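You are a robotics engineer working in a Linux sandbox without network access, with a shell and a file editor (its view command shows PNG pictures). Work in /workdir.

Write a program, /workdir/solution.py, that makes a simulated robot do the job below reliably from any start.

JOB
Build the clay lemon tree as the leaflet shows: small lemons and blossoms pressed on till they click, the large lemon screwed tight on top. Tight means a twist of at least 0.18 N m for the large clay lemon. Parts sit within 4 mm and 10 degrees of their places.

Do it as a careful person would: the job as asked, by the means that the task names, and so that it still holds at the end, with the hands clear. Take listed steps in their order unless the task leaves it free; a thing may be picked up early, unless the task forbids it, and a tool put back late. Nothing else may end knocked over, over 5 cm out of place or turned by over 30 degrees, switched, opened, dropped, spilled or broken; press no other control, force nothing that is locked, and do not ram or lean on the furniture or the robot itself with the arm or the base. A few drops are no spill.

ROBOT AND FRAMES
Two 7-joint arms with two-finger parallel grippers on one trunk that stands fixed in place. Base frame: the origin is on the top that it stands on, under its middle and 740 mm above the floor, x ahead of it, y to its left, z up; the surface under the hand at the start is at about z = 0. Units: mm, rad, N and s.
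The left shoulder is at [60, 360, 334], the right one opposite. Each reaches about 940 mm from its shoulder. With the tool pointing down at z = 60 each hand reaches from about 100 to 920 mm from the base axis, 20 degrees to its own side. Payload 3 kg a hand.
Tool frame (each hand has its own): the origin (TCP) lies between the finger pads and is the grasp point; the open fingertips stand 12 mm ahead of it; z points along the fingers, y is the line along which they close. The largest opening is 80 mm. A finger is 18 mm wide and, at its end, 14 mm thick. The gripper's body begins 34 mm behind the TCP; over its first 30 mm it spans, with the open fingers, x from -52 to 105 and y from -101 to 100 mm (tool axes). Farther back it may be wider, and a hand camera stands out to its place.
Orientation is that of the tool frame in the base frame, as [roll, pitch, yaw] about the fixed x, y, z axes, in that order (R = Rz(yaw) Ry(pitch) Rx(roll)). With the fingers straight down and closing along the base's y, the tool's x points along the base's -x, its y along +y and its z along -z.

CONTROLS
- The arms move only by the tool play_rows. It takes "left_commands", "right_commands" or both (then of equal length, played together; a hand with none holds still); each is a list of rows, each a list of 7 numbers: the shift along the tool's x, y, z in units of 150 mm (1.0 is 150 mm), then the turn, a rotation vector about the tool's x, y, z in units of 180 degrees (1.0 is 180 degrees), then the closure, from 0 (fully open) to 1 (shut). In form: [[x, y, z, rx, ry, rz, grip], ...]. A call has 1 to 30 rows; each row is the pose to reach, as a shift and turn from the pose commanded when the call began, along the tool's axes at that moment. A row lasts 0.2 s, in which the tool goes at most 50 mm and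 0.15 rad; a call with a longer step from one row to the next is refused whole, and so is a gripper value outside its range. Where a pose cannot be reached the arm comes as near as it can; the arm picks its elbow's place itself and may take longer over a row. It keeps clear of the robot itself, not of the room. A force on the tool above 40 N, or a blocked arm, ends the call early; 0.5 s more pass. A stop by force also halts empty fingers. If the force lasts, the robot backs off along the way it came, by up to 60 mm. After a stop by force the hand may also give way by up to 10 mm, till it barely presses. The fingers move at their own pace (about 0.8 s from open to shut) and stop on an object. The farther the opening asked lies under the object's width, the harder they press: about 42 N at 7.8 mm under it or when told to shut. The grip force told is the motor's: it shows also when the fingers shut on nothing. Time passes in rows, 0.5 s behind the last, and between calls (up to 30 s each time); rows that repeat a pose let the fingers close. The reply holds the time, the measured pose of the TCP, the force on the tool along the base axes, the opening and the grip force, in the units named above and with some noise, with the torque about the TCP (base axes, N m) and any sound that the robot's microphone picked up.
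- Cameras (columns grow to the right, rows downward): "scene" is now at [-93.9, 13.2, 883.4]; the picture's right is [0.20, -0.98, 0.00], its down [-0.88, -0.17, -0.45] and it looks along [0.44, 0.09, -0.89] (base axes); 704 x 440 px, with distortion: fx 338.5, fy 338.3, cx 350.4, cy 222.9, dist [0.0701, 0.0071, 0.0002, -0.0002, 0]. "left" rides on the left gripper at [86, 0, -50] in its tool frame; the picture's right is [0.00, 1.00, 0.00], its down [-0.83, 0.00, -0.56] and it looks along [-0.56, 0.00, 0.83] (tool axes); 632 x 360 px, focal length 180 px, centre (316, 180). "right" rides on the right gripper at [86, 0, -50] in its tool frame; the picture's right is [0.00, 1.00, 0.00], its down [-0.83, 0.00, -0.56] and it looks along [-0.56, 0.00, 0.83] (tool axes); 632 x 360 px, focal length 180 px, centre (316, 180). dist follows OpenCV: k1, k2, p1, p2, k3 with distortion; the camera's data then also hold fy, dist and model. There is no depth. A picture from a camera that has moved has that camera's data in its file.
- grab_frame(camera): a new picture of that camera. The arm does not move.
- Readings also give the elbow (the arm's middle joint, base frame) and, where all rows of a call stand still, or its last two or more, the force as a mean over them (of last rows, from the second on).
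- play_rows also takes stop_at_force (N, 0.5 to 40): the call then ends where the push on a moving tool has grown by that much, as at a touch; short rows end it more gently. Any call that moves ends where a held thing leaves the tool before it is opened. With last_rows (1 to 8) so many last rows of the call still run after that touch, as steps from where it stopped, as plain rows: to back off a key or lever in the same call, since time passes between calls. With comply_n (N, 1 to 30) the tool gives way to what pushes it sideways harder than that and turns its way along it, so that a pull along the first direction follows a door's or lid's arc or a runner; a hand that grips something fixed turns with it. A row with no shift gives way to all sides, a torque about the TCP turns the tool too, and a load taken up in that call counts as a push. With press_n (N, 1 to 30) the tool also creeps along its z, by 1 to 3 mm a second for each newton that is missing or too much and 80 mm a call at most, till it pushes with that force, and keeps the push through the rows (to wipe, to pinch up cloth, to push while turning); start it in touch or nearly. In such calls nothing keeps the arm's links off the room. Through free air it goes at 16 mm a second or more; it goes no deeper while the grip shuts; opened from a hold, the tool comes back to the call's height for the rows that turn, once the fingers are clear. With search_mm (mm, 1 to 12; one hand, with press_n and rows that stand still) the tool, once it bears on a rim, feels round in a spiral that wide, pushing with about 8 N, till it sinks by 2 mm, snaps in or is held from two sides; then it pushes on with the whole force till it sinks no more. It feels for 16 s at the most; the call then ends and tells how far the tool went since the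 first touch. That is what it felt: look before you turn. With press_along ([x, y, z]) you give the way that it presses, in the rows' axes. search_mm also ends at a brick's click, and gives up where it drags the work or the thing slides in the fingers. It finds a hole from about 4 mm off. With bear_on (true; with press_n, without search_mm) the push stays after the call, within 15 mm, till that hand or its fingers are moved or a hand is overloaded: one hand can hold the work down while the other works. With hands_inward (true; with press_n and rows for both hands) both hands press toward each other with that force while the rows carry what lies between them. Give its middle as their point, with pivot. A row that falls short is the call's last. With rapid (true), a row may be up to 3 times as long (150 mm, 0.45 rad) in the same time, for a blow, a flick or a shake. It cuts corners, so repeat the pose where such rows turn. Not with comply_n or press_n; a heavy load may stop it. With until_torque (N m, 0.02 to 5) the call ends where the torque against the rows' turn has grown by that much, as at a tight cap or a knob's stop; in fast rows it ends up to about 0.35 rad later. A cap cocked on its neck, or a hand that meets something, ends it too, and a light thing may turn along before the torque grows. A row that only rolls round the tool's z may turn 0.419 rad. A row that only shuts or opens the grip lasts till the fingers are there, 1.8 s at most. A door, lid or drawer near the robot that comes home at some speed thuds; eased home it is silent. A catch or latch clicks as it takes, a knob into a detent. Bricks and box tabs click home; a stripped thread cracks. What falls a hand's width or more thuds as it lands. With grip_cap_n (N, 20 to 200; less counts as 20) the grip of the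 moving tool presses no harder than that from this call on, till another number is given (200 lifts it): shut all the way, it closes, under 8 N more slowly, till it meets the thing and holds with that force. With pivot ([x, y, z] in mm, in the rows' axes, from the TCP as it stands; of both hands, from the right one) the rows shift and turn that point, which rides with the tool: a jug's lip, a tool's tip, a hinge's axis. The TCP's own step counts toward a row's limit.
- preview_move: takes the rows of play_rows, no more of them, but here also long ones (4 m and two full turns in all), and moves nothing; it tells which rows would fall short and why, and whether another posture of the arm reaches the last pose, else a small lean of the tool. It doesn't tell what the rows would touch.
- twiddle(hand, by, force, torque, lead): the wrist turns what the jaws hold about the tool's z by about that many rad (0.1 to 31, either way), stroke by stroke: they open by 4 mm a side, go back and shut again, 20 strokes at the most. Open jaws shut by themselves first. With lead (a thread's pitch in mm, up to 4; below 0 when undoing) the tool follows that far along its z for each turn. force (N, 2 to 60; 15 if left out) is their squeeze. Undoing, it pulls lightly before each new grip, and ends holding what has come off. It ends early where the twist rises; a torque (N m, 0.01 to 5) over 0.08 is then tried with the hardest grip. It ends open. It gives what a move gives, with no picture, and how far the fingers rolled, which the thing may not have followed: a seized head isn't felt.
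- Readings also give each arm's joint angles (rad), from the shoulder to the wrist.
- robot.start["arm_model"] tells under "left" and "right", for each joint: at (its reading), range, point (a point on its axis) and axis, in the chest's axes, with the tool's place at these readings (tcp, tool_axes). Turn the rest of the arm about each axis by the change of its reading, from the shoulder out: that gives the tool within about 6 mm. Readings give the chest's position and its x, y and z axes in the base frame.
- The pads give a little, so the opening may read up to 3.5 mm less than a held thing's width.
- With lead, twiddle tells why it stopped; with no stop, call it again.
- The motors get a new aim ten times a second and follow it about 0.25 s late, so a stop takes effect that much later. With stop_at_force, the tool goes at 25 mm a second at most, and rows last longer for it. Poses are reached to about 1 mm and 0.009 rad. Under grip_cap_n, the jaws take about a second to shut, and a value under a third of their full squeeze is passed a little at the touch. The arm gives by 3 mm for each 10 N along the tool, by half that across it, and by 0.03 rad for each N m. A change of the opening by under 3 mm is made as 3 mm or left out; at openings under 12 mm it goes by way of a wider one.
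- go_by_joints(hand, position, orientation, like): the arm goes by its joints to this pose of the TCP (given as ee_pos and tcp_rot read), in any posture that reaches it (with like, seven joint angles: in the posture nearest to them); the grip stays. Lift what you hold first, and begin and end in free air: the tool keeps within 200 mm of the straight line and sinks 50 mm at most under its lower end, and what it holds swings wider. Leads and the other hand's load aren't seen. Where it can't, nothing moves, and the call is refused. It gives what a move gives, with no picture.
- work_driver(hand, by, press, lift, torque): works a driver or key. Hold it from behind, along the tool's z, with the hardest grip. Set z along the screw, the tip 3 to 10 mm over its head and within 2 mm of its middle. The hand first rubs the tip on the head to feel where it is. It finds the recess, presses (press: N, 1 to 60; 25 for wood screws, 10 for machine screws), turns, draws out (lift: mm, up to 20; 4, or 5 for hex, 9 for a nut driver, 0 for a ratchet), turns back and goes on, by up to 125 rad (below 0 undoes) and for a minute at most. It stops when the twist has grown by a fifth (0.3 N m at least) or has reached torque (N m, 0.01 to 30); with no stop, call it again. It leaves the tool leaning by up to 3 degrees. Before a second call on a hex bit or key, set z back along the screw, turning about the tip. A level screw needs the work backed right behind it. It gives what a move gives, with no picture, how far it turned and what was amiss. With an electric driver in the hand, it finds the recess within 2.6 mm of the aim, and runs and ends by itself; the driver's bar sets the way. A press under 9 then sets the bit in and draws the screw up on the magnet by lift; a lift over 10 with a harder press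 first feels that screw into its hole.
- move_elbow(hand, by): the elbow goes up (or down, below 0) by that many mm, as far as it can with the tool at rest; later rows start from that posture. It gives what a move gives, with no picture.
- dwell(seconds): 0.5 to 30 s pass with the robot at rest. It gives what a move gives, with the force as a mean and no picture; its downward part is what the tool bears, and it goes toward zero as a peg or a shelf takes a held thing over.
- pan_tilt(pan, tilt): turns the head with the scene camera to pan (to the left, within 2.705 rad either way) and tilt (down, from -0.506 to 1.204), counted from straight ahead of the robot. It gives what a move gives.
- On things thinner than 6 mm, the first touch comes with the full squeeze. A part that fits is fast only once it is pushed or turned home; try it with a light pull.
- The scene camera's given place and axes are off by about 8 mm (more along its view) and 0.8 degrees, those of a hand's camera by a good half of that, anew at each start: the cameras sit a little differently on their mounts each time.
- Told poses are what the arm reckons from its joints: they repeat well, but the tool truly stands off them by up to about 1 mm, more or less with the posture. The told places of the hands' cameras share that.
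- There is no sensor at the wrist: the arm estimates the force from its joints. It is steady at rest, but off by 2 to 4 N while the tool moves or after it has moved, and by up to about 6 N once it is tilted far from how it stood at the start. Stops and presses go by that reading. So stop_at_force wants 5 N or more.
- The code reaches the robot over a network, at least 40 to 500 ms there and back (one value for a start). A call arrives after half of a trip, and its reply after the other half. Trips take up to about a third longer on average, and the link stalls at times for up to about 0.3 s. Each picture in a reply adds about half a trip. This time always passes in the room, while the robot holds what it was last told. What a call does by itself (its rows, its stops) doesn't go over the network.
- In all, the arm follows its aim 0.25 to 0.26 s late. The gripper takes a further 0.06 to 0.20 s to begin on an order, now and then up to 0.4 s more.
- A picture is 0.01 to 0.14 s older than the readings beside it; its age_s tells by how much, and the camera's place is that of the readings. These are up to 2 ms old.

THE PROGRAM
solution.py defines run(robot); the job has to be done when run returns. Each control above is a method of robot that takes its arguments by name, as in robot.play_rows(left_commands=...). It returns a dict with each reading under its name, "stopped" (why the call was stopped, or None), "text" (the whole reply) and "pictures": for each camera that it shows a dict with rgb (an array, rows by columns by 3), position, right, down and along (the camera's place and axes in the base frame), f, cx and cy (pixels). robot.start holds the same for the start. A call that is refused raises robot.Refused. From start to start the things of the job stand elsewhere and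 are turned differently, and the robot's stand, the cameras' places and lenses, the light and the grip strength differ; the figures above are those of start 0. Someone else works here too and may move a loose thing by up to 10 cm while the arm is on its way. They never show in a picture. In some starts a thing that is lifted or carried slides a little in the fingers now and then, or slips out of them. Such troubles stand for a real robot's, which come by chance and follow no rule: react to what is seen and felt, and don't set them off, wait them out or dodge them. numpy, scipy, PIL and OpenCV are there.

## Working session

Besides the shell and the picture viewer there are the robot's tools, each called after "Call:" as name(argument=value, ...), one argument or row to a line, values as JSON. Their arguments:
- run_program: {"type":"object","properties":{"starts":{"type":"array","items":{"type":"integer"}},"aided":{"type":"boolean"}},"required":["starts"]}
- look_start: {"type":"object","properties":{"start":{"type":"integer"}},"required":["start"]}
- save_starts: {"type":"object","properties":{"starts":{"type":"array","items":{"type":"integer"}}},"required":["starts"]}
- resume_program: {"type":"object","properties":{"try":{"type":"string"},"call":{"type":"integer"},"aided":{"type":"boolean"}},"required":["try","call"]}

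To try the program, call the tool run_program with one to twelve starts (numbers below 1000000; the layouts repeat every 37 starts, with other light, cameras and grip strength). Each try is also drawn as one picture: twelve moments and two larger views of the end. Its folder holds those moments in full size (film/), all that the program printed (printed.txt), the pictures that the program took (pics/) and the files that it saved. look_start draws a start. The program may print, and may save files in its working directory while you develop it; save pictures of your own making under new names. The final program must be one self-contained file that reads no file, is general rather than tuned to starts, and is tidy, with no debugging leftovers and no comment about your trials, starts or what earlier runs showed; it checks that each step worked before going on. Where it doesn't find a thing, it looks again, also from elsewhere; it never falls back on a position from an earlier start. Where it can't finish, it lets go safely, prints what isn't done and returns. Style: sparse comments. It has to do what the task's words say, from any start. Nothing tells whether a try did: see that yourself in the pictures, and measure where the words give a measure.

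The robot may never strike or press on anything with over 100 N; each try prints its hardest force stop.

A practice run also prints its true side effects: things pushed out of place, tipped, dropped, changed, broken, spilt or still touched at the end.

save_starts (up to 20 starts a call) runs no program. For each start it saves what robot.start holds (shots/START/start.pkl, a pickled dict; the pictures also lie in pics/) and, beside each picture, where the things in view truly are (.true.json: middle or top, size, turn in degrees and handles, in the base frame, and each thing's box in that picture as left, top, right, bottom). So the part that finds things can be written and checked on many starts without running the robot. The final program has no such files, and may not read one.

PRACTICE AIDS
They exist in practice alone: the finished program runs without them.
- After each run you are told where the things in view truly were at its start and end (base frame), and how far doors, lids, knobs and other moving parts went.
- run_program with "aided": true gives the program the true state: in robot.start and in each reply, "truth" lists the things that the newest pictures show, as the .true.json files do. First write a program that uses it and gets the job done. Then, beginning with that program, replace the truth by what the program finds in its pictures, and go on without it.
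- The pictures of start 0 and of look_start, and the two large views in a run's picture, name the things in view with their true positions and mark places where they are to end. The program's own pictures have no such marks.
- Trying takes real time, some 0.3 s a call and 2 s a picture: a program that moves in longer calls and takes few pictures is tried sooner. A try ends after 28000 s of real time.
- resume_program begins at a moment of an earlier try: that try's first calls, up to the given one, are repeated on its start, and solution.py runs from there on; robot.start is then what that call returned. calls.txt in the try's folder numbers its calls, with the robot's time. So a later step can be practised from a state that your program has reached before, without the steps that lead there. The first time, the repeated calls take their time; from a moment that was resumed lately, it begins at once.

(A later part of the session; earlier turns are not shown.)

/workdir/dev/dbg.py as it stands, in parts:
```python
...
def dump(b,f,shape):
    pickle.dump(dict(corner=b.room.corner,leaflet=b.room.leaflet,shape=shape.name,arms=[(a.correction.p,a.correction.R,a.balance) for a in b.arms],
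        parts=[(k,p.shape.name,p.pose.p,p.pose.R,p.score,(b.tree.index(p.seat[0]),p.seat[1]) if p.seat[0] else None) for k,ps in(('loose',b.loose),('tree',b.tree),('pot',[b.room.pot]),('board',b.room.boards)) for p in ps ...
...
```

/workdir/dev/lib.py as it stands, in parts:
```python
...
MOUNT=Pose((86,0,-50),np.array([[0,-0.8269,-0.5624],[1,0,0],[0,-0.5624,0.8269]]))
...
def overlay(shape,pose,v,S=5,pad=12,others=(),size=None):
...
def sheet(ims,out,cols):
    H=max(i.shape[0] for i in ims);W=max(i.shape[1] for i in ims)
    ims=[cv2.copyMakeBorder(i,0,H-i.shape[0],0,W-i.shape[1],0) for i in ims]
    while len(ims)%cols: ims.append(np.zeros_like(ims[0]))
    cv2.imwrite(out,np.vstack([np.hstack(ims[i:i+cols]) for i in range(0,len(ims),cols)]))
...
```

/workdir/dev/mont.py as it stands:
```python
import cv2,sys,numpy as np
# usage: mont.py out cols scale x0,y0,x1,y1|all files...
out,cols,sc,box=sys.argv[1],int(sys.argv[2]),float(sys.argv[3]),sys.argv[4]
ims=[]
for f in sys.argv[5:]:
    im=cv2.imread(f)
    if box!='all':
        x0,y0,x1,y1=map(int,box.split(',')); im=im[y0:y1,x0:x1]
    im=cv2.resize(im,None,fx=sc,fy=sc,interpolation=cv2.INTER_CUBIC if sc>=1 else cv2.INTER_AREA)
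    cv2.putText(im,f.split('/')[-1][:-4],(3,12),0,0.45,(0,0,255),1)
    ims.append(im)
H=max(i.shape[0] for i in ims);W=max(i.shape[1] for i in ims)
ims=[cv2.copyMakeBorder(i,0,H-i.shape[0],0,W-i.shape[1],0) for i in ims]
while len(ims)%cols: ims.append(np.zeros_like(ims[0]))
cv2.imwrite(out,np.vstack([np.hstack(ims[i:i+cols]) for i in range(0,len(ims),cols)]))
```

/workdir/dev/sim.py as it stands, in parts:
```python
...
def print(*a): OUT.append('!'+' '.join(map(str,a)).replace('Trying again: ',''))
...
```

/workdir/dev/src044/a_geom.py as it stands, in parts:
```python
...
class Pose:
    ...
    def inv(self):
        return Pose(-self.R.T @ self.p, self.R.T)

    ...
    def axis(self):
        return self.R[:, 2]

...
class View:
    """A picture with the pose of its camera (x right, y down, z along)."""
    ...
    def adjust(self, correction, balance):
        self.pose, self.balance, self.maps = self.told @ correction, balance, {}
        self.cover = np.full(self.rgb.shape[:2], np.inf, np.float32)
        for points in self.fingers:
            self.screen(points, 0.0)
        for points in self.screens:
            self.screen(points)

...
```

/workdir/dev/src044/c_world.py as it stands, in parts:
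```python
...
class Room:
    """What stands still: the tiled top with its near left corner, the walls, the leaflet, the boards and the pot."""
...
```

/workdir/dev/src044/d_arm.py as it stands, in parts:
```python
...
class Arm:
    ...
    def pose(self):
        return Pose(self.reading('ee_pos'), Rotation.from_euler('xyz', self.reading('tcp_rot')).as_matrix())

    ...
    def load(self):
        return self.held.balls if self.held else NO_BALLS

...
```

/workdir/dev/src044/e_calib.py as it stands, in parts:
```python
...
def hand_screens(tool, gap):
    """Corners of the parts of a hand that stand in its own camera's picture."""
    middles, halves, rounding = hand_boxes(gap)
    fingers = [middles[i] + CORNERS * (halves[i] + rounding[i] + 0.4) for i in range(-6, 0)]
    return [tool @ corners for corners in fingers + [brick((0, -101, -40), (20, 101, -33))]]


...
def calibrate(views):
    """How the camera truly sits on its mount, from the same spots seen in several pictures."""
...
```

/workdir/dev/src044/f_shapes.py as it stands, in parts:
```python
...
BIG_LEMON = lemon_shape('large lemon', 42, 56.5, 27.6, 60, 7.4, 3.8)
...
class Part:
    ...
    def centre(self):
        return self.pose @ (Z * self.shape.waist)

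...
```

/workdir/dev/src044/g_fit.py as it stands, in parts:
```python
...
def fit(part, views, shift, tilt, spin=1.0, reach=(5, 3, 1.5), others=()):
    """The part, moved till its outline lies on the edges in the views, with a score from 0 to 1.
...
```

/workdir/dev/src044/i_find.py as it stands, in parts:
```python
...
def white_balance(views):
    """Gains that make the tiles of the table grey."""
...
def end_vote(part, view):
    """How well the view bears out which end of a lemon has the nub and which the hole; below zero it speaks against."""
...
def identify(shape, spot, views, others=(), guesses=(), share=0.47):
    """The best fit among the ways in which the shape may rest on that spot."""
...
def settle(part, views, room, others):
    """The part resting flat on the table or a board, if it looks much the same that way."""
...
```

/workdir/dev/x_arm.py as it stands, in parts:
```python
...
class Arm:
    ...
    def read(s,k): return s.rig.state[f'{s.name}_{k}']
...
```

View /tmp/m.png

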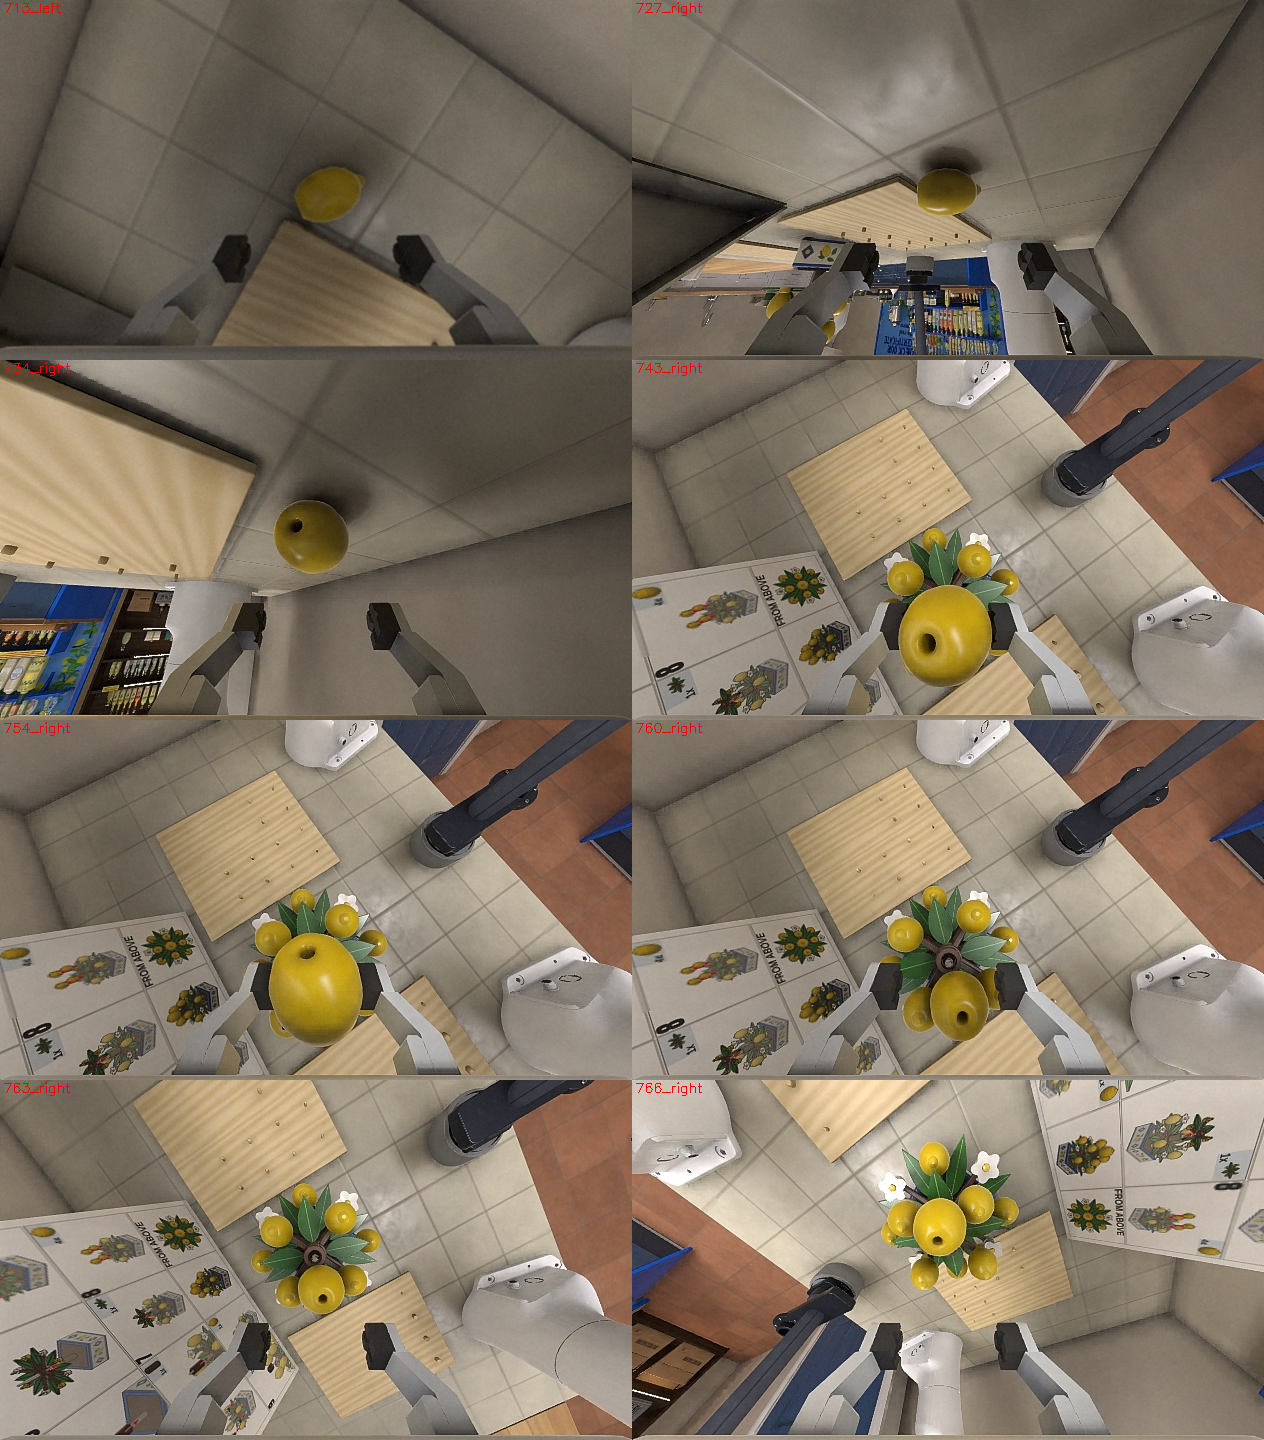

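```bash
cd /workdir; cat src/i_find.py
```

```text
# ---------------------------------------------------------------- finding things

CELL = 3.0
GRID = np.stack(np.meshgrid(np.arange(-180, 690, CELL), np.arange(-690, 690, CELL), [0.0], indexing='ij'), -1)[:, :, 0]


def white_balance(views):
    """Gains that make the tiles of the table grey."""
    spots = GRID[75:215:3, 90:370:3]
    rgb = np.vstack([sample(cv2.blur(v.smooth, (3, 3)), v.project(spots))[v.sees(spots)] for v in views]) + 1
    tints = np.log(rgb / rgb[:, 1:2])
    mode = np.array([np.percentile(tints[:, 0], 35), 0, np.percentile(tints[:, 2], 65)])
    for width in np.linspace(0.08, 0.03, 12):
        mode = np.average(tints, 0, np.exp(-0.5 * (norm(tints - mode) / width) ** 2) + 1e-12)
    return np.exp(-mode)


def disc(radius):
    return cv2.getStructuringElement(cv2.MORPH_ELLIPSE, (2 * radius + 1,) * 2)


def mosaic(views, colour, z, inset=False, votes=0.7):
    """What that share of the views agree on at the cells of the plane z: the colour, or the mm to its nearest edge."""
    points, layers = GRID + Z * z, []
    for view in views:
        pixels = view.project(points)
        if inset:
            if (colour, inset) not in view.maps:
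                mask = cv2.morphologyEx(np.uint8(colour_map(view, colour) > 0.4),
                                        cv2.MORPH_CLOSE, disc(3 if colour == 'pale' else 1))
                view.maps[colour, inset] = cv2.distanceTransform(np.uint8(ndimage.binary_fill_holes(mask)),
                                                                 cv2.DIST_L2, 5)
            layer = sample(view.maps[colour, inset], pixels) * view.depth(points) / view.f
        else:
            layer = sample(colour_map(view, colour), pixels)
        layers.append(np.where(view.sees(points, pixels), layer, np.inf))
    layers = np.sort(layers, 0)
    count = np.isfinite(layers).sum(0)
    rank = np.clip(count * (1 - votes), 0, len(views) - 1).astype(int)
    return np.float32(np.where(count >= min(2, len(views)), np.take_along_axis(layers, rank[None], 0)[0], 0))


def find_corner(views):
    """The near edge and the left edge of the tiled top."""
    tiles = mosaic(views, 'steel', 0.0) - 0.5
    x, y = GRID[:, 0, 0], GRID[0, :, 1]
    across = tiles[x < 100][:, (np.abs(y) > 90) & (np.abs(y) < 240)].mean(1)
    along = tiles[(x > 250) & (x < 550)][:, y > 330].mean(0)
    return np.array([x[np.cumsum(across).argmin()], y[y > 330][np.cumsum(along).argmax()], 0.0])


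def find_leaflet(views, room):
    """Where the two sides of the leaflet are along the wall, from the steps in brightness there."""
    y, z = np.meshgrid(GRID[0, :, 1], np.arange(15, 180, 8))
    points, steps = np.stack([room.corner[0] + 602 + 0.61 * z, y, z], -1), 0
    for view in views:
        light, seen = np.log(sample(view.smooth, view.project(points))[..., 2] + 5), view.sees(points)
        steps += (np.clip(light[:, 4:] - light[:, :-4], -0.2, 0.2) * (seen[:, 4:] & seen[:, :-4])).sum(0)
    steps, width = ndimage.gaussian_filter1d(steps, 2), round(LEAFLET_WIDTH / CELL)
    right = y[0, 2 + np.argmax(np.minimum(steps[:-width], -steps[width:]))]
    return right - 6, right + LEAFLET_WIDTH + 6


def best_match(views, shape, heights, yaws, allowed=True, votes=0.7):
    """The level pose at which the shape, seen from above, best matches the mosaics of these colours."""
    half = int(norm(shape.half[:2]) / CELL) + 3
    layers = {colour: mosaic(views, colour, z, votes=votes) * allowed for colour, z in heights.items()}
    best = -np.inf, None
    for yaw in yaws:
        canvas = np.full((2 * half + 1,) * 2, -1, np.int16)
        for index, (_, points) in enumerate(shape.pieces):
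            cv2.fillConvexPoly(canvas, cv2.convexHull(np.int32((spun(points, yaw)[:, 1::-1] / CELL + half) * 8)),
                               index, shift=3)
        colours = np.array([colour for colour, _ in shape.pieces] + [''])[canvas]
        score = 0
        for colour, layer in layers.items():
            wanted = np.uint8(colours == colour)
            kernel = 1.5 * wanted - 0.5 * cv2.dilate(wanted, disc(3))
            score = score + cv2.filter2D(np.float32(layer), -1, kernel, borderType=cv2.BORDER_CONSTANT)
        if score.max() > best[0]:
            best = score.max(), Pose(GRID[np.unravel_index(score.argmax(), score.shape)], turn(Z * yaw))
    return best[1]


def find_pot(views, others=()):
    pose = best_match(views, POT, {'blue': POT_TOP}, deg(np.arange(0, 90, 5)),
                      GRID[..., 0] > 100, 0.4 if len(others) > 1 else 0.7)
    return fit(Part(POT, pose), views, (8, 8, 0.5), 0.002, 0.2, (6, 4, 2, 1.5), others)


def find_boards(views, room):
    found = []
    for shape, side in zip(BOARDS, (1, -1)):
        allowed = (side * (GRID[..., 1] - room.corner[1] + 600) > 0) & (room.wall_distance(GRID + Z * BOARD_TOP) > 0)
        pose = best_match(views, shape, {'wood': BOARD_TOP}, deg(np.arange(-32, 33, 2)), allowed)
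        found.append(fit(Part(shape, pose), views, (6, 6, 0.2), 0.001, 0.05, (6, 4, 3)))
    return found


def rest_pose(shape, spot, tilt, bearing, share=0.5):
    """The part with that share of its height over the spot and its lowest point at the spot's height."""
    R = turn(Z * bearing) @ turn(Y * deg(tilt))
    return Pose(spot - R[:, 2] * shape.height * share * (X + Y) - Z * (shape.points @ R[2]).min(), R)


def nearby(part, others):
    return [other for other in others
            if norm(other.centre - part.centre) < 40 + part.shape.half.max() + other.shape.half.max()]


def end_vote(part, view):
    """How well the view bears out which end of a lemon has the nub and which the hole; below zero it speaks against."""
    shape, vote = part.shape, 0.0
    if shape not in (LEMON, BIG_LEMON) or not view.sees(part.pose @ (Z * [[0], [shape.waist], [shape.height]])).all():
        return vote
    core = part.pose @ lathe([(8, shape.waist + k) for k in (-10, 0, 10)])
    skin = np.median(sample(view.smooth, view.project(core)[None])[..., 1])
    for sign, pose in ((1, part.pose), (-1, part.flipped.pose)):
        nub, hole = (pose @ lathe(rings, sides=12)
                     for rings in ([(1.2, shape.height - 2)], [(1.5, 0), (3, 0), (4.5, 0.5), (6, 1)]))
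        facing = unit(part.centre - view.pose.p) @ pose.axis
        hole = hole[unit(hole - part.centre) @ unit(view.pose.p - part.centre) > min(0.5, facing - 0.1)]
        dark = ramp(np.percentile(sample(view.smooth, view.project(hole)[None])[..., 1], 10) / skin, 0.75, 0.5)
        yellow = sample(colour_map(view, 'yellow'), view.project(nub)[None]).mean()
        vote += sign * (ramp(abs(facing), 0.6, 0.35) * (yellow - 0.5) + ramp(facing, 0.33, 0.6) * (2 * dark - 1))
    return vote


def identify(shape, spot, views, others=(), guesses=(), share=0.47):
    """The best fit among the ways in which the shape may rest on that spot."""
    guesses = list(guesses)
    for tilt in shape.tilts:
        if tilt % 180:
            bearings = np.arange(4 if tilt == 90 else 8) * np.pi / 4
        else:
            bearings = deg([0, 24, 48] if shape is BLOSSOM else [0])
        guesses += [rest_pose(shape, spot, tilt, bearing, share) for bearing in bearings]
    views = sorted((v for v in views if v.sees(spot + Z * 15)), key=lambda v: norm(v.pose.p - spot))[:7]
    others = nearby(Part(shape, guesses[0]), others)
    rough = sorted((fit(Part(shape, pose), views[:4], (6, 6, 2), 0.25, 0.5, (7, 4), others) for pose in guesses),
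                   key=lambda p: -p.score)
    best = max((fit(part, views, (4, 4, 1.5), 0.2, 0.5, (3, 2, 1.5), others) for part in rough[:4]),
               key=lambda p: p.score)
    if best.lies and sum(end_vote(best, view) for view in views) < 0:
        return fit(best.flipped, views, (3, 3, 1.5), 0.2, 0.5, (3, 2, 1.5), others)
    return best


def settle(part, views, room, others):
    """The part resting flat on the table or a board, if it looks much the same that way."""
    shape, axis = part.shape, part.pose.axis
    tilt = deg(min(shape.tilts, key=lambda t: abs(deg(t) - part.tilt)))
    R = swing(axis, unit(axis * (X + Y)) * np.sin(tilt) + Z * np.cos(tilt)) @ part.pose.R
    lowest = (shape.points @ R[2]).min()
    pose = Pose((part.centre - R[:, 2] * shape.waist) * (X + Y) + Z * (room.floor(part.centre) - lowest), R)
    for sink in (0.15, 1.5):
        flat = fit(Part(shape, pose), views, (3, 3, sink),
                   (0.2 if 0 < tilt < 3 else 0.002, 0.002), 0.2, (3, 2, 1.5), others)
        if flat.score > part.score - 0.06 and angle(flat.pose.axis, axis) < 0.25:
            return flat
    points = part.pose @ shape.points
    return replace(part, pose=part.pose.moved(Z * max(room.floor(points).min() - points[:, 2].min(), 0)))


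SURE = 0.45
# Colour, its heights, share of the views that show it, least radius, shapes, and where on them it lies.
SIGNS = [('yellow', (16, 24, 31), 0.7, 7.0, (LEMON, BIG_LEMON), 0.45), ('brown', (10, 20), 0.7, 4.0, TRUNKS, 0.5),
         ('pale', (12, 20, 29), 0.45, 4.0, (BLOSSOM,), 0.9), ('green', (8, 16), 0.3, 3.2, (BLOSSOM,), 0.25)]


def overlap(a, b):
    return ball_gaps(a.balls[None, :, :3], a.balls[:, 3], b.balls)[0] < -7


def sightings(views, shapes, allowed, floor, taken, count):
    """Fits of the shapes in the allowed cells where their colours show; floor tells the cells' heights."""
    found = []
    for colour, heights, votes, least, kinds, share in SIGNS:
        kinds = [shape for shape in kinds if shape in shapes]
        if kinds:
            strength = np.max([mosaic(views, colour, floor.min() + z, True, votes) for z in heights], 0)
            strength = cv2.GaussianBlur(strength, (0, 0), 0.7)
            peaks = allowed & (strength > least) & (strength < 4 * least) & (strength == cv2.dilate(strength, disc(4)))
            spots = (GRID + Z * floor[..., None])[peaks][np.argsort(-strength[peaks])]
            spots = [spot for spot in spots if np.all(norm(taken[:, :2] - spot[:2]) - taken[:, 3] > 5)]
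            found += [identify(shape, spot, views, share=share) for spot in spots[:count] for shape in kinds]
    return found


def find_parts(views, room, tree, known, last_seen):
    """The known loose parts and those that the views show where they were last seen, on the table or on the tree."""
    found = [part for part in known if part.score > SURE]

    def lacking():
        return [shape for shape, count in KIT.items()
                for _ in range(count - sum(part.shape is shape for part in found + tree))]

    def take(candidates):
        for part in sorted(candidates, key=lambda p: -p.score):
            if part.shape in lacking() and part.score > 0.26 and not any(overlap(part, p) for p in found + tree):
                found.append(part)

    x, y = GRID[..., 0], np.abs(GRID[..., 1]) - 360
    free = (room.distance(GRID + Z * 20) > 4) & (np.hypot(x - 60, y) > 72) & ((x > 92) | (np.abs(y) > 95))
    free &= (np.hypot(x - 10, y + 360) > 55) & (x > room.corner[0] + 12)
    for shape in (BIG_BRANCH, SMALL_BRANCH):
        if shape in lacking():
            pose = best_match(views, shape, {'green': 10, 'yellow': 18}, deg(np.arange(0, 90, 5)), free)
            take([fit(Part(shape, pose.moved(Z * room.floor(pose.p))), views, (6, 6, 5), 0.1, 0.2, (7, 5, 3, 2, 1.5))])
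    taken = np.vstack([NO_BALLS] + [part.balls for part in found])
    again = [fit(part, views, 1.5, 0.05, 0.1, (3, 2, 1.5)) for part in last_seen if part.shape in lacking()]
    take(known + again + sightings(views, lacking(), free, room.floor(GRID), taken, len(lacking()) + 10))
    taken = np.vstack([NO_BALLS] + [part.balls - (0, 0, 0, 4) for part in tree if part.shape in FRUIT])
    tiers = [(part.shape.half[0], part.pose.p[2] + 5) for part in tree if part.shape.pegs]
    for reach, z in [(POT_HALF + 15, POT_TOP)] + tiers:
        strays = sightings(views, lacking(), norm(GRID - room.pot.pose.p) < reach, np.full(free.shape, z), taken, 3)
        take([replace(part, score=part.score - 0.15) for part in strays])
    return found
```

```bash
cd /workdir; P=runs/044_start188/pics; python3 dev/mont.py /tmp/m.png 2 2.0 156,90,476,270 $P/703_left.png $P/709_left.png $P/713_left.png $P/727_right.png;  cat dev/lib.py; cat dev/t_flip.py
```

```text
import pickle,time,glob,sys,os,json
for _f in sorted(glob.glob('/workdir/src/*.py')): exec(compile(open(_f).read(),_f,'exec'))
MOUNT=Pose((86,0,-50),np.array([[0,-0.8269,-0.5624],[1,0,0],[0,-0.5624,0.8269]]))
_st=pickle.load(open('/workdir/shots/0/start.pkl','rb'))
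CH={h:Chain(_st['arm_model'][h],Pose(_st['chest position'],np.array(_st['chest axes']).T)) for h in('left','right')}
def bodyballs(h,q):
    sd=1 if h=='left' else -1; p,R,pts,ax=CH[h].forward(q); sh=CH[h].points[0]
    return np.vstack([balls(link_points(pts,ax,sd)[0],LINK_RADII),chain_of_balls(sh*(X+Y)+Z*20,sh,62,45)])
def loadview(f,corr=None,bal=None):
    d=pickle.load(open(f,'rb')); v=View(d['pic']); h=d['hand']
    v.tool=v.told@MOUNT.inv(); v.gap=d['state'][h+'_finger_gap']; v.d=d
    v.fingers=hand_screens(v.tool,v.gap); v.screens=[ball_corners(b) for k in CH for b in bodyballs(k,d['state'][k+'_joint angles'])]
    v.adjust(corr or Pose(),np.ones(3) if bal is None else bal)
    return v
def overlay(shape,pose,v,S=5,pad=12,others=(),size=None):
    pts,n,col=outline(shape,pose,v,others)[:3]
    allp=v.project(pose@np.vstack([p for _,p in shape.pieces]))
    x0,y0=np.clip(allp.min(0)-pad,0,(600,330)).astype(int); x1,y1=np.clip(allp.max(0)+pad,20,(632,360)).astype(int)
    x1=max(x1,x0+10);y1=max(y1,y0+10)
    if size: S=size/max(x1-x0,y1-y0)
    im=cv2.resize(v.rgb[y0:y1,x0:x1,::-1],None,fx=S,fy=S,interpolation=cv2.INTER_CUBIC)
    if len(pts):
        for u in v.project(pose@pts):
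            cv2.circle(im,tuple(((u-(x0,y0)+.5)*S).astype(int).tolist()),1,(255,0,255),-1)
    return im
def sheet(ims,out,cols):
    H=max(i.shape[0] for i in ims);W=max(i.shape[1] for i in ims)
    ims=[cv2.copyMakeBorder(i,0,H-i.shape[0],0,W-i.shape[1],0) for i in ims]
    while len(ims)%cols: ims.append(np.zeros_like(ims[0]))
    cv2.imwrite(out,np.vstack([np.hstack(ims[i:i+cols]) for i in range(0,len(ims),cols)]))
def truth(n):
    seen={}
    for c in ('scene','left','right'):
        for t in json.load(open(f'/workdir/shots/{n%37}/pics/000_{c}.true.json'))['things']: seen[(t['name'],tuple(t['centre']))]=t
    return list(seen.values())
SURV={int(d.split('start')[1]):d for d in glob.glob('/workdir/runs/009_*')+glob.glob('/workdir/runs/010_*')}
def survey(n):
    c=f'/tmp/cal{n}.pkl'; cal=pickle.load(open(c,'rb')) if os.path.exists(c) else {}
    out=[]
    for h in('left','right'):
        vs=[loadview(f) for f in sorted(glob.glob(f'{SURV[n]}/c_{h}?.pkl'))]
        if h not in cal: k,d=calibrate(vs); cal[h]=(k.p,k.R,d)
        b=white_balance(vs)
        for v in vs: v.adjust(Pose(*cal[h][:2]),b)
        out+=vs
    pickle.dump(cal,open(c,'wb')); return out
SH={s.name:s for s in list(KIT)+[POT]}
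def lv(run,n):
    d=pickle.load(open(f'{run}/v/{n:03d}.pkl','rb')); p,R=d['told']
    v=View(dict(rgb=cv2.imread(f'{run}/v/{n:03d}.png')[...,::-1],f=d['f'],cx=d['centre'][0]+.5,cy=d['centre'][1]+.5,position=p,right=R[:,0],down=R[:,1],along=R[:,2]))
    v.fingers=d['fingers']; v.screens=[ball_corners(b) for k,q in zip(CH,d['qs']) for b in bodyballs(k,q)]+list(d['screens'])
    v.adjust(Pose(*d['corr']),d['bal']); v.d=d; v.tool=Pose(*d['tool']); v.parts={}; nb=0
    for k,name,p,R in d['parts']:
        if k=='board': sh=BOARDS[int(p[1]<0)]
        else: sh=SH[name]
        v.parts.setdefault(k,[]).append(Part(sh,Pose(p,R)))
    return v
def lsurvey(run,ids,last):
    ref={}
    for n in last: v=lv(run,n); ref[v.d['hand']]=v.d
    vs=[lv(run,n) for n in ids]
    for v in vs: r=ref[v.d['hand']]; v.adjust(Pose(*r['corr']),r['bal'])
    return vs
def load_ck(b,f):
    d=pickle.load(open(f,'rb')); b.room=Room(); b.room.corner=d['corner']; b.room.leaflet=d.get('leaflet',(d['corner'][1]-819,d['corner'][1]-371)); b.loose,b.tree=[],[]
    for k,name,p,R,sc,seat in d['parts']:
        if k=='pot': b.room.pot=Part(POT,Pose(p,R),sc)
        elif k=='board': b.room.boards.append(Part(BOARDS[int(p[1]<d['corner'][1]-600)],Pose(p,R),sc))
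        else: getattr(b,k).append(Part(SH[name],Pose(p,R),sc,(b.tree[seat[0]],seat[1]) if seat else (None,None)))
    for a,(p,R,bal) in zip(b.arms,d['arms']): a.correction,a.balance=Pose(p,R),bal
    return d
def first_survey(run):
    import re
    last=int(re.search(r'< survey v(\d+)',open(run+'/log.txt').read()).group(1)); ck=pickle.load(open(run+'/ck1.pkl','rb'))
    vs=[lv(run,n) for n in range(last+1)]
    for v in vs: p,R,b=ck['arms'][v.d['hand']=='right']; v.adjust(Pose(p,R),b)
    return vs,ck
exec(open('/workdir/dev/lib.py').read())
res=[]; ims=[]
for run in sys.argv[1:]:
  for f in sorted(glob.glob(run+'/v/*.pkl'))[12:]:
    n=int(f[-7:-4]); d=pickle.load(open(f,'rb')); v=None
    for k,name,p,R in d['parts']:
        p=Part(SH[name],Pose(p,R)) if k=='loose' else None
        if p and p.shape in(LEMON,BIG_LEMON) and p.lies and norm(p.centre-d['told'][0])<260:
            v=v or lv(run,n)
            if not v.sees(p.pose@(Z*[[0],[20],[44]])).all() or norm(v.project(p.centre)-v.centre)>130: continue
            qs=[fit(q,[v],(2,2,.7),(.2,.1),.5,(4,2,1.5)) for q in(p,replace(p,pose=p.pose@Pose(Z*2*p.shape.waist,DOWN)))]
            if max(q.score for q in qs)<.35: continue
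            out=[end_vote(q,v) for q in qs]; res.append(out)
            if out[0]<0.2 or out[1]>-0.2:
                im=overlay(p.shape,qs[0].pose,v,size=170); cv2.putText(im,f'{run[7:8]+run[-1]} {n} {out[0]:.1f} {out[1]:.1f}',(2,14),0,.45,(255,255,255),1); ims.append(im)
a=np.array(res); print(len(a),len(ims),np.percentile(a,[5,10,50,90,95],axis=0).T.round(2)); sheet(ims[:40],'/tmp/m.png',8)
```

View /tmp/m.png

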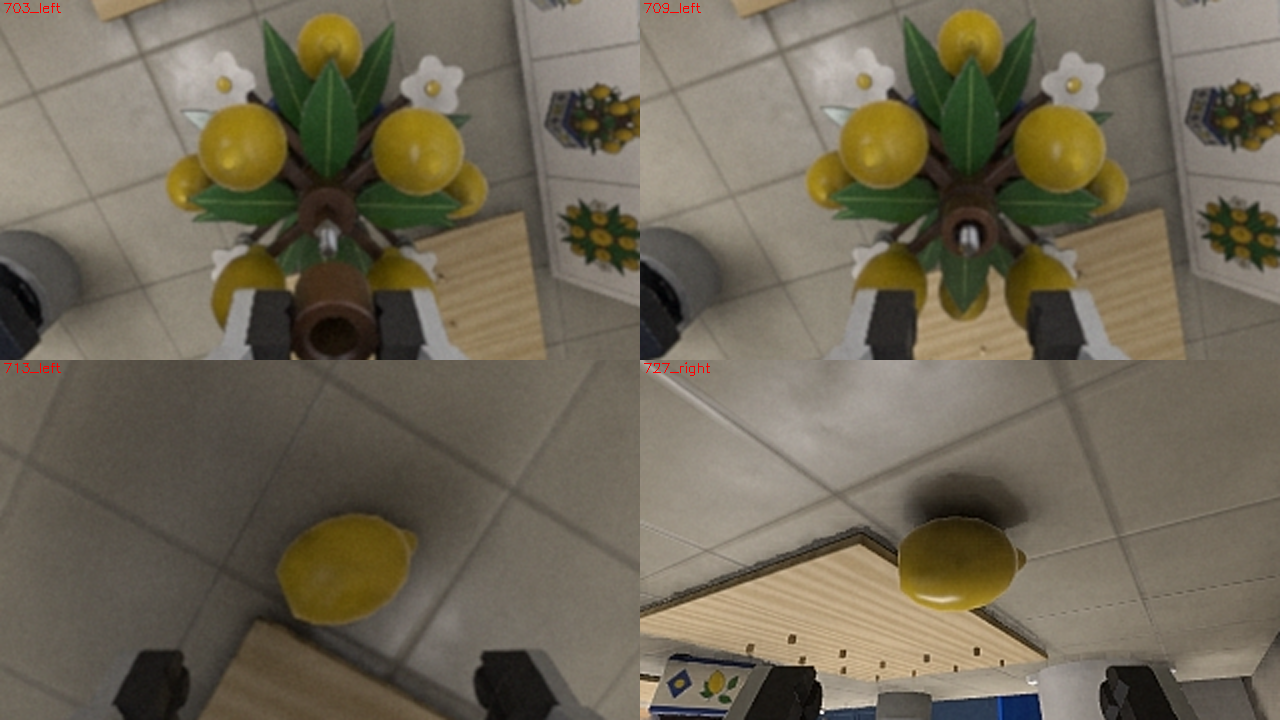

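```bash
cd /workdir; cat >> dev/lib.py <<'EOF'
def rawfiles(run): return sorted(glob.glob(run+'/pics/*.png'),key=lambda f:int(os.path.basename(f).split('_')[0]))
def raw0(f,gap=80):
    d=json.load(open(f[:-4]+'.json')); d['rgb']=cv2.imread(f)[...,::-1]; v=View(d); v.hand='left' if 'left' in os.path.basename(f) else 'right'
    v.tool=v.told@MOUNT.inv(); v.fingers=hand_screens(v.tool,gap); v.adjust(Pose(),np.ones(3)); return v
def raw(run,n,gap=80):
    c='/tmp/rawcal_'+os.path.basename(run)+'.pkl'
    if not os.path.exists(c):
        cal={}
        for h in('left','right'):
            vs=[raw0(f) for f in rawfiles(run)[3:] if h in os.path.basename(f)][:0] or [raw0(f) for f in [f for f in rawfiles(run)[3:] if h in os.path.basename(f)][:6]]
            k,_=calibrate(vs); cal[h]=(k.p,k.R,white_balance(vs))
        pickle.dump(cal,open(c,'wb'))
    v=raw0(glob.glob(f'{run}/pics/{n:03d}_*.png')[0],gap); p,R,b=pickle.load(open(c,'rb'))[v.hand]; v.adjust(Pose(p,R),b); return v
def ds(x): return f'{x.shape.name} c{x.centre.round(1)} t{np.degrees(x.tilt):.0f} h{np.degrees(np.arctan2(*x.pose.axis[1::-1])):.0f} s{x.score:.2f}'
EOF
cat > /tmp/t.py <<'EOF'
exec(open('/workdir/dev/lib.py').read())
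run='runs/044_start188'
vs=[raw(run,n) for n in (713,727)]
print([os.path.basename(f) for f in rawfiles(run)[108:120]])
def ground(v,u,z):
    d=v.pose.R@np.append((np.array(u)-v.centre)/v.f,1); return v.pose.p+d*(z-v.pose.p[2])/d[2]
c=ground(vs[0],(328,193),21); print(c)
p=identify(BIG_LEMON,c*(X+Y),vs); print(ds(p),[end_vote(p,v) for v in vs])
v=raw(run,734,56); s=fit(p,[v],0.4,0.02,0.05,(3,2,1.5)); print(ds(s),end_vote(s,v),end_vote(s.flipped,v)); print('tool',v.tool.p.round(),v.tool.R.round(2)); print('axis in tool',v.tool.R.T@p.pose.axis)
ims=[overlay(p.shape,p.pose,w,size=300) for w in vs+[v]]
sheet(ims,'/tmp/m.png',3)
EOF
python3 /tmp/t.py; sed -n '650,705p' runs/044_start188/calls.txt | awk '{printf "%s:%s:%s ", $1,$2,substr($4,1,4)} END{print ""}'
```

```text
['692_left.png', '703_left.png', '709_left.png', '713_left.png', '720_right.png', '723_right.png', '727_right.png', '734_right.png', '743_right.png', '754_right.png', '760_right.png', '763_right.png']
[ 452.35898948 -380.25496219   21.        ]
large lemon c[ 453.1 -379.3   22.2] t97 h-126 s0.58 [np.float64(0.8941542506217957), np.float64(0.5364978313446045)]
large lemon c[ 452.7 -379.    21.7] t99 h-125 s0.52 1.0 -1.0
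tool [ 453. -380.   72.] [[ 0.71  0.53 -0.46]
 [ 0.45 -0.85 -0.29]
 [-0.54 -0.   -0.84]]
axis in tool [-0.7043859   0.37646393  0.60180117]
650:1164.5:play 651:1166.2:play 652:1167.7:play 653:1168.6:play 654:1168.8:grab 655:1171.4:play 656:1175.6:go_b 657:1176.5:play 658:1176.8:grab 659:1180.2:go_b 660:1182.2:go_b 661:1184.3:go_b 662:1187.1:go_b 663:1189.1:go_b 664:1190.0:play 665:1190.4:grab 666:1193.9:go_b 667:1194.8:play 668:1195.1:grab 669:1199.2:go_b 670:1200.5:go_b 671:1201.4:play 672:1201.7:grab 673:1203.7:play 674:1205.3:go_b 675:1207.5:go_b 676:1209.0:go_b 677:1209.2:prev 678:1210.1:play 679:1210.3:grab 680:1213.2:play 681:1214.8:play 682:1217.5:play 683:1220.6:go_b 684:1224.1:go_b 685:1224.3:prev 686:1225.2:play 687:1225.5:grab 688:1227.5:play 689:1228.5:play 690:1229.9:play 691:1231.1:play 692:1232.4:play 693:1244.5:play 694:1246.5:play 695:1247.7:go_b 696:1247.9:prev 697:1248.9:play 698:1249.1:grab 699:1251.2:play 700:1253.2:play 701:1254.3:play 702:1255.7:play 703:1256.6:play 704:1256.8:grab 705:1258.9:go_b 
```

```bash
cd /workdir; cat src/h_plan.py
```

```text
# ---------------------------------------------------------------- choosing grasps

@dataclass(eq=False)
class Goal:
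    """Where a part is let go; it comes in along the way and may be spun about its axis by any of the spins."""
    pose: Pose
    way: np.ndarray
    spins: np.ndarray
    cost: float = 0.0
    peg: int = None


@dataclass
class Option:
    """A tool pose, the way in from its approach pose, and the posture for that approach."""
    cost: float
    tool: Pose = None
    way: np.ndarray = None
    gap: float = 0.0
    part: Part = None
    goal: Goal = None
    width: float = 0.0
    leeway: float = 0.0
    arm: Arm = None
    q: np.ndarray = None

    @property
    def above(self):
        return self.tool.moved(-self.way)


NOTHING = Option(np.inf)
SPINS = np.arange(24) * np.pi / 12
FINE_SPINS = np.arange(48) * np.pi / 24
LEANS = deg([0, 15, -15, 30, -30, 45, -45, 60, -60, 75, -75, 90, -90])
ALL_LEANS = deg(np.arange(-165, 181, 15))
SOCKET = 15.0
LEAN_TOLL = {LEMON: 2.0, BLOSSOM: 4.0, BIG_BRANCH: 3.0, SMALL_BRANCH: 3.0,
             BIG_LEMON: 1.5, LONG_TRUNK: 1.0, SHORT_TRUNK: 1.0}
# How far the fingers stay short of the middle, and how much wider they open than the part, each with its cost.
DEPTHS = ((0, 0.0), (3, 0.7), (6, 1.5), (8.5, 4.0))
MARGINS = ((16, 0.0), (9, 1.0), (5, 4.0))


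def way_gaps(arm, options, way, obstacles, load=NO_BALLS):
    """Least clearance of the hand on its way to each of the options; the load counts only at the way's beginning."""
    p, R = np.array([c.tool.p for c in options]), np.array([c.tool.R for c in options])
    least = np.full(len(options), 1e3)
    for share in (0, 1, 0.2, 0.4, 0.7):
        live = least > -2
        if live.any():
            room = arm.hand_gaps((p - way * share)[live], R[live], options[0].gap,
                                 obstacles, load if share == 1 else NO_BALLS)
            least[live] = np.minimum(least[live], room)
    return least


def best_option(arm, candidates, obstacles, load=NO_BALLS, limit=np.inf):
    """The cheapest of the candidates that leaves the hand and the arm clear all the way in."""
    candidates = [replace(c, cost=c.cost + arm.distrust(c.tool)) for c in candidates if c.cost < limit]
    for gap in sorted({c.gap for c in candidates}):
        group = [c for c in candidates if c.gap == gap]
        least = way_gaps(arm, group, np.array([c.way for c in group]), obstacles, load)
        for c, room in zip(group, least):
            c.cost = c.cost + 0.06 * max(8 - room, 0) ** 2 + 8 * max(2 - room, 0) if room > 1 else np.inf
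    queue = sorted(candidates, key=lambda c: c.cost)
    best = NOTHING
    while queue and queue[0].cost + 0.7 < min(best.cost, limit):
        batch, queue = [c for c in queue[:16] if c.cost < limit], queue[16:]
        for c, q, cost in zip(batch, *arm.postures([[c.above, c.tool] for c in batch], obstacles)):
            if c.cost + cost < min(best.cost, limit):
                best = replace(c, cost=c.cost + cost, arm=arm, q=q)
    return best


def easiest(arms, candidates, obstacles, limit=np.inf):
    return min((best_option(arm, candidates, obstacles, limit=limit) for arm in arms), key=lambda option: option.cost)


def pinch(points, across):
    """The middle between the places where jaws that close in that direction meet the points, and their opening then."""
    extent = points @ across
    contacts = [points[np.abs(extent - end) < 0.4].mean(0) for end in (extent.min(), extent.max())]
    return np.mean(contacts, 0), float(np.round(np.ptp(extent)))


def grasps(part, lean, spin=0.0, skew=0.0):
    """Ways to take the part with the tool leaning that much from its axis.

    The spin is counted from the twigs or petals. With a skew, the hand is turned about the vertical afterwards.
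    """
    shape, height, width = part.shape, part.shape.waist, part.shape.width
    poses, spins = [level_frame(part.pose)], FINE_SPINS if part.lies else SPINS
    if shape.pegs:
        poses, spins, height = [part.pose], QUARTERS, 8 + 12 * np.cos(lean) + 9 * abs(np.sin(lean))
    elif shape is BLOSSOM and np.cos(lean) < -0.3:
        height, width = 1.0, SOCKET
    elif shape is BLOSSOM and not part.lies:
        poses, spins = [part.pose], np.arange(10) * np.pi / 5
    elif shape in TRUNKS and not skew:
        poses.append(poses[0] @ Pose(Z * shape.height, DOWN))
    found = []
    for pose, about in itertools.product(poses, spins + spin):
        middle, R = pose @ (Z * height), turn(Z * skew) @ pose.R @ tool_axes(about, lean)
        if R[2, 2] > -0.4 or abs(R[2, 1]) > 0.55:
            continue
        if skew:
            middle, width = pinch(pose @ shape.points, R[:, 1])
        way, taken = -50 * unit(Z - R[:, 1] * R[2, 1]), part if shape is BLOSSOM else replace(part, pose=pose)
        for (back, shallow), (margin, narrow) in itertools.product(DEPTHS[:1] if shape.pegs else DEPTHS, MARGINS):
            cost, tool = 6 * abs(R[2, 1]) + shallow + narrow, Pose(middle - R[:, 2] * back, R)
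            found.append(Option(cost, tool, way, width + margin, taken,
                                width=width, leeway=0.3 * width if skew else 4.0))
    return found


def mounting_turns(part):
    """Cost, lean, spin and skew of the grasps in which the part can be put on the tree."""
    spins = [(0.0, 0)]
    if part.shape.pegs:
        spins = [(0.0, spin) for spin in range(0, 90, 15)]
    elif part.shape is BLOSSOM and not part.lies:
        spins += [(1.5, 9), (1.5, -9), (2.5, 18)]
    return [(LEAN_TOLL[part.shape] * abs(lean) + 0.2 * (lean < 0) + cost, lean, deg(spin), 0.0)
            for lean in LEANS for cost, spin in spins]


def shifting_turns(part):
    """The same for all grasps that lift the part; those between the usual ones are tried last."""
    turns = [(cost, spin, 0) for cost, lean, spin, _ in mounting_turns(part) if not lean]
    if not part.lies:
        turns += [(6.0, deg(spin), 0) for spin in (5, -5)]
    else:
        awkward = 3.0 * (part.shape not in (LEMON, BIG_LEMON))
        turns += [((6.0 if skew % 30 else 3.0) + awkward * np.sin(deg(2 * skew)) ** 2, 0.0, skew)
                  for skew in range(-75, 91, 15) if skew]
    return [(cost + rare, lean + deg(off), spin, deg(skew)) for lean in ALL_LEANS
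            for cost, spin, skew in turns for rare, off in ((0, 0), (5, 5), (5, 10))]


def shove_option(part, gap, flip, bearing, length, askew, lean, roll, x, z):
    """A finger behind the part, to push it with the spot x, z of its face: the inner one if the hand is open."""
    yaw = bearing + askew - np.pi / 2
    R = turn(heading(yaw) * roll) @ tool_axes(yaw + flip, lean)
    points, push = part.pose @ part.shape.points, R[:, 1] * np.cos(flip)
    rear = points[np.argmin(points @ push)]
    aim = (rear + part.pose @ (Z * part.shape.height / 2)) / 2
    p = aim + push * ((rear - aim) @ push + (gap / 2 - 4 if gap else -24)) - R @ (x, 0, z)
    cost = 15 * askew ** 2 + 10 * roll ** 2 + (x / 3) ** 2 + (max(z - 5, 0) / 3) ** 2 + 3 * (not gap)
    return Option(cost, Pose(p, R), -50 * Z, gap, replace(part, pose=part.pose.moved(heading(bearing) * length)))


def plan_shove(rig, part):
    """The best stroke that takes the part to a more open place without it or the hand meeting anything."""
    obstacles, cover, arm, found = rig.obstacles(part), part.balls + (0, 0, 3, 0), rig.arms[0], []

    def part_gaps(strokes):
        paths = [cover[:, :3] + strokes[:, None] * share for share in np.linspace(0, 1, 9)]
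        return np.min([np.minimum((rig.room.distance(path) - cover[:, 3]).min(1),
                                  ball_gaps(path, cover[:, 3], obstacles)) for path in paths], 0)

    def costs_of(trials, gap, flip):
        options = [shove_option(part, gap, flip, *trial) for trial in trials.T]
        strokes = np.array([option.part.pose.p - part.pose.p for option in options])
        shut = [replace(option, gap=min(gap, part.shape.width)) for option in options]
        room = np.minimum(way_gaps(arm, options, -50 * Z, obstacles), way_gaps(arm, shut, -strokes, obstacles))
        least = np.minimum(room, part_gaps(strokes) + allowance)
        costs = np.minimum(2 * rig.crowding(part.centre * (X + Y) + strokes, part), 50)
        costs += [option.cost for option in options]
        costs += 0.2 * np.maximum(6 - room, 0) ** 2 + 10 * np.maximum(2 - least, 0)
        found.extend(replace(option, cost=cost) for option, cost, spare in zip(options, costs, least) if spare > 1)
        return costs

    allowance = 4 - min(part_gaps(np.zeros((1, 3)))[0], 2)
    for gap, flip, bearing in itertools.product((OPEN, 0.0), (0, np.pi), QUARTERS):
        ranges = [(bearing - 0.8, bearing + 0.8), (35, 80), (-0.45, 0.45),
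                  (-1.05, 1.05), (-0.15, 0.35), (-10, 10), (0, 22)]
        differential_evolution(costs_of, ranges, (gap, flip), maxiter=25, popsize=10,
                               polish=False, updating='deferred', vectorized=True)
    return easiest(rig.arms, found, np.vstack([obstacles, part.balls - (0, 0, 0, 3)]))


def placings(held, goals, gap):
    """Tool poses that bring the held part to the goals."""
    found = []
    for goal in goals:
        for spin in goal.spins:
            pose = goal.pose @ Pose(R=turn(Z * spin))
            tool = pose @ held.pose.inv()
            if tool.R[2, 2] < 0.3 and abs(tool.R[2, 1]) < 0.35:
                found.append(Option(goal.cost + 3 * abs(tool.R[2, 1]), tool,
                                    goal.way, gap, replace(held, pose=pose), goal))
    return found


def plan_transfer(arms, part, goals, obstacles, turns, limit=np.inf):
    """The best grasp from which the same arm can bring the part to one of the goals with some room to spare."""
    around = np.vstack([obstacles, part.balls - (0, 0, 0, 4)])
    arms = sorted(arms, key=lambda a: norm(a.shoulder - part.centre))
    best = NOTHING
    for (cost, lean, spin, skew), arm in itertools.product(sorted(turns), arms):
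        spare = min(best.cost, limit) - cost
        if spare < 2:
            break
        pick = best_option(arm, grasps(part, lean, spin, skew), around, limit=spare - 2)
        if pick is not NOTHING:
            held = replace(part, pose=pick.tool.inv() @ pick.part.pose)
            place = best_option(arm, placings(held, goals, pick.width + 10),
                                obstacles + (0, 0, 0, 1), held.balls, spare - pick.cost - 0.5)
            if place is not NOTHING:
                best = replace(pick, cost=cost + pick.cost + place.cost)
    return best


def plan_view(arms, target, obstacles, earlier=()):
    """A close view of the target with a free line of sight, from a side not used in the earlier views."""
    sights = obstacles[norm(obstacles[:, :3] - target) > 30]
    best = NOTHING
    for arm in sorted(arms, key=lambda a: a.parked):
        candidates = []
        for distance, lean, yaw in itertools.product((150, 200, 270), deg([0, 25, 55, -25]), SPINS[::2]):
            tool = arm.aim(target, distance, yaw, lean)
            eye = tool @ arm.mount.p
            line = np.linspace(target, eye, 16)[None, 2:]
            cost = (distance - 150) / 30 + 4 * (lean - 0.2) ** 2 + 2 * (lean < 0) + arm.parked
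            cost += 0.4 * np.clip(16 - ball_gaps(line, np.zeros(14), sights)[0], 0, 20)
            cost += sum(8 * max(0.9 - angle(eye - target, view.pose.p - target), 0) for view in earlier)
            candidates.append(Option(cost, tool, np.zeros(3), arm.gap))
        option = best_option(arm, candidates, obstacles + (0, 0, 0, 15), limit=best.cost)
        best = option if option.cost < best.cost else best
    return best
```

```bash
cd /workdir; cat > /tmp/t.py <<'EOF'
exec(open('/workdir/dev/lib.py').read())
run='runs/044_start188'
vs=[raw(run,n) for n in (713,720,723,727)]
room=Room()
true=identify(BIG_LEMON,np.array([453,-380,0.]),[vs[0],vs[3]])
for k in (2,3,4):
    t=fit(true,vs[:k],2,.1,.5,(3,2,1.5)); print('true',ds(t),np.round([end_vote(t,v) for v in vs[:k]],2))
    for dx in (0,3,-3):
        p=identify(BIG_LEMON,np.array([453+dx,-380+dx,0.]),vs[:k]); s=settle(p,vs[:k],room,[]); print(k,ds(p),np.round([end_vote(p,v) for v in vs[:k]],2),ds(s))
ims=[overlay(p.shape,true.pose,w,size=300) for w in vs]
ims+=[cv2.resize(v.rgb[...,::-1],(300,171)) for v in vs]
sheet(ims,'/tmp/m.png',4)
EOF
python3 /tmp/t.py
```

```text
true large lemon c[ 452.5 -379.7   20.7] t97 h-127 s0.60 [0.97 0.98]
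2 large lemon c[ 452.5 -379.8   20.5] t97 h-128 s0.62 [0.98 0.97] large lemon c[ 452.5 -379.8   21. ] t97 h-128 s0.62
2 large lemon c[ 452.5 -379.9   20.5] t96 h-129 s0.62 [0.98 0.98] large lemon c[ 452.5 -379.9   21.1] t96 h-129 s0.62
2 large lemon c[ 452.5 -379.8   20.4] t96 h-128 s0.62 [0.99 0.98] large lemon c[ 452.5 -379.8   21. ] t96 h-128 s0.62
true large lemon c[ 452.3 -379.4   21.3] t97 h-128 s0.65 [ 0.99  0.98 -0.02]
3 large lemon c[ 452.3 -379.5   21.3] t97 h-129 s0.65 [0.97 0.98 0.01] large lemon c[ 452.3 -379.5   21.3] t97 h-129 s0.65
3 large lemon c[ 452.3 -379.6   21.1] t98 h-129 s0.65 [0.98 0.96 0.01] large lemon c[ 452.3 -379.6   21.1] t98 h-129 s0.65
3 large lemon c[ 452.3 -379.5   21.2] t97 h-128 s0.66 [ 0.98  0.98 -0.03] large lemon c[ 452.3 -379.5   21.2] t97 h-128 s0.66
true large lemon c[ 452.3 -379.3   21.7] t98 h-128 s0.67 [0.98 0.92 0.15 0.5 ]
4 large lemon c[ 452.1 -379.4   21.7] t98 h-129 s0.66 [0.95 0.94 0.18 0.47] large lemon c[ 452.1 -379.4   21.7] t98 h-129 s0.66
4 large lemon c[ 452.2 -379.4   21.7] t98 h-129 s0.66 [0.95 0.95 0.21 0.45] large lemon c[ 452.2 -379.4   21.7] t98 h-129 s0.66
4 large lemon c[ 452.1 -379.4   21.7] t98 h-129 s0.67 [0.97 0.91 0.22 0.48] large lemon c[ 452.1 -379.4   21.7] t98 h-129 s0.67
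```

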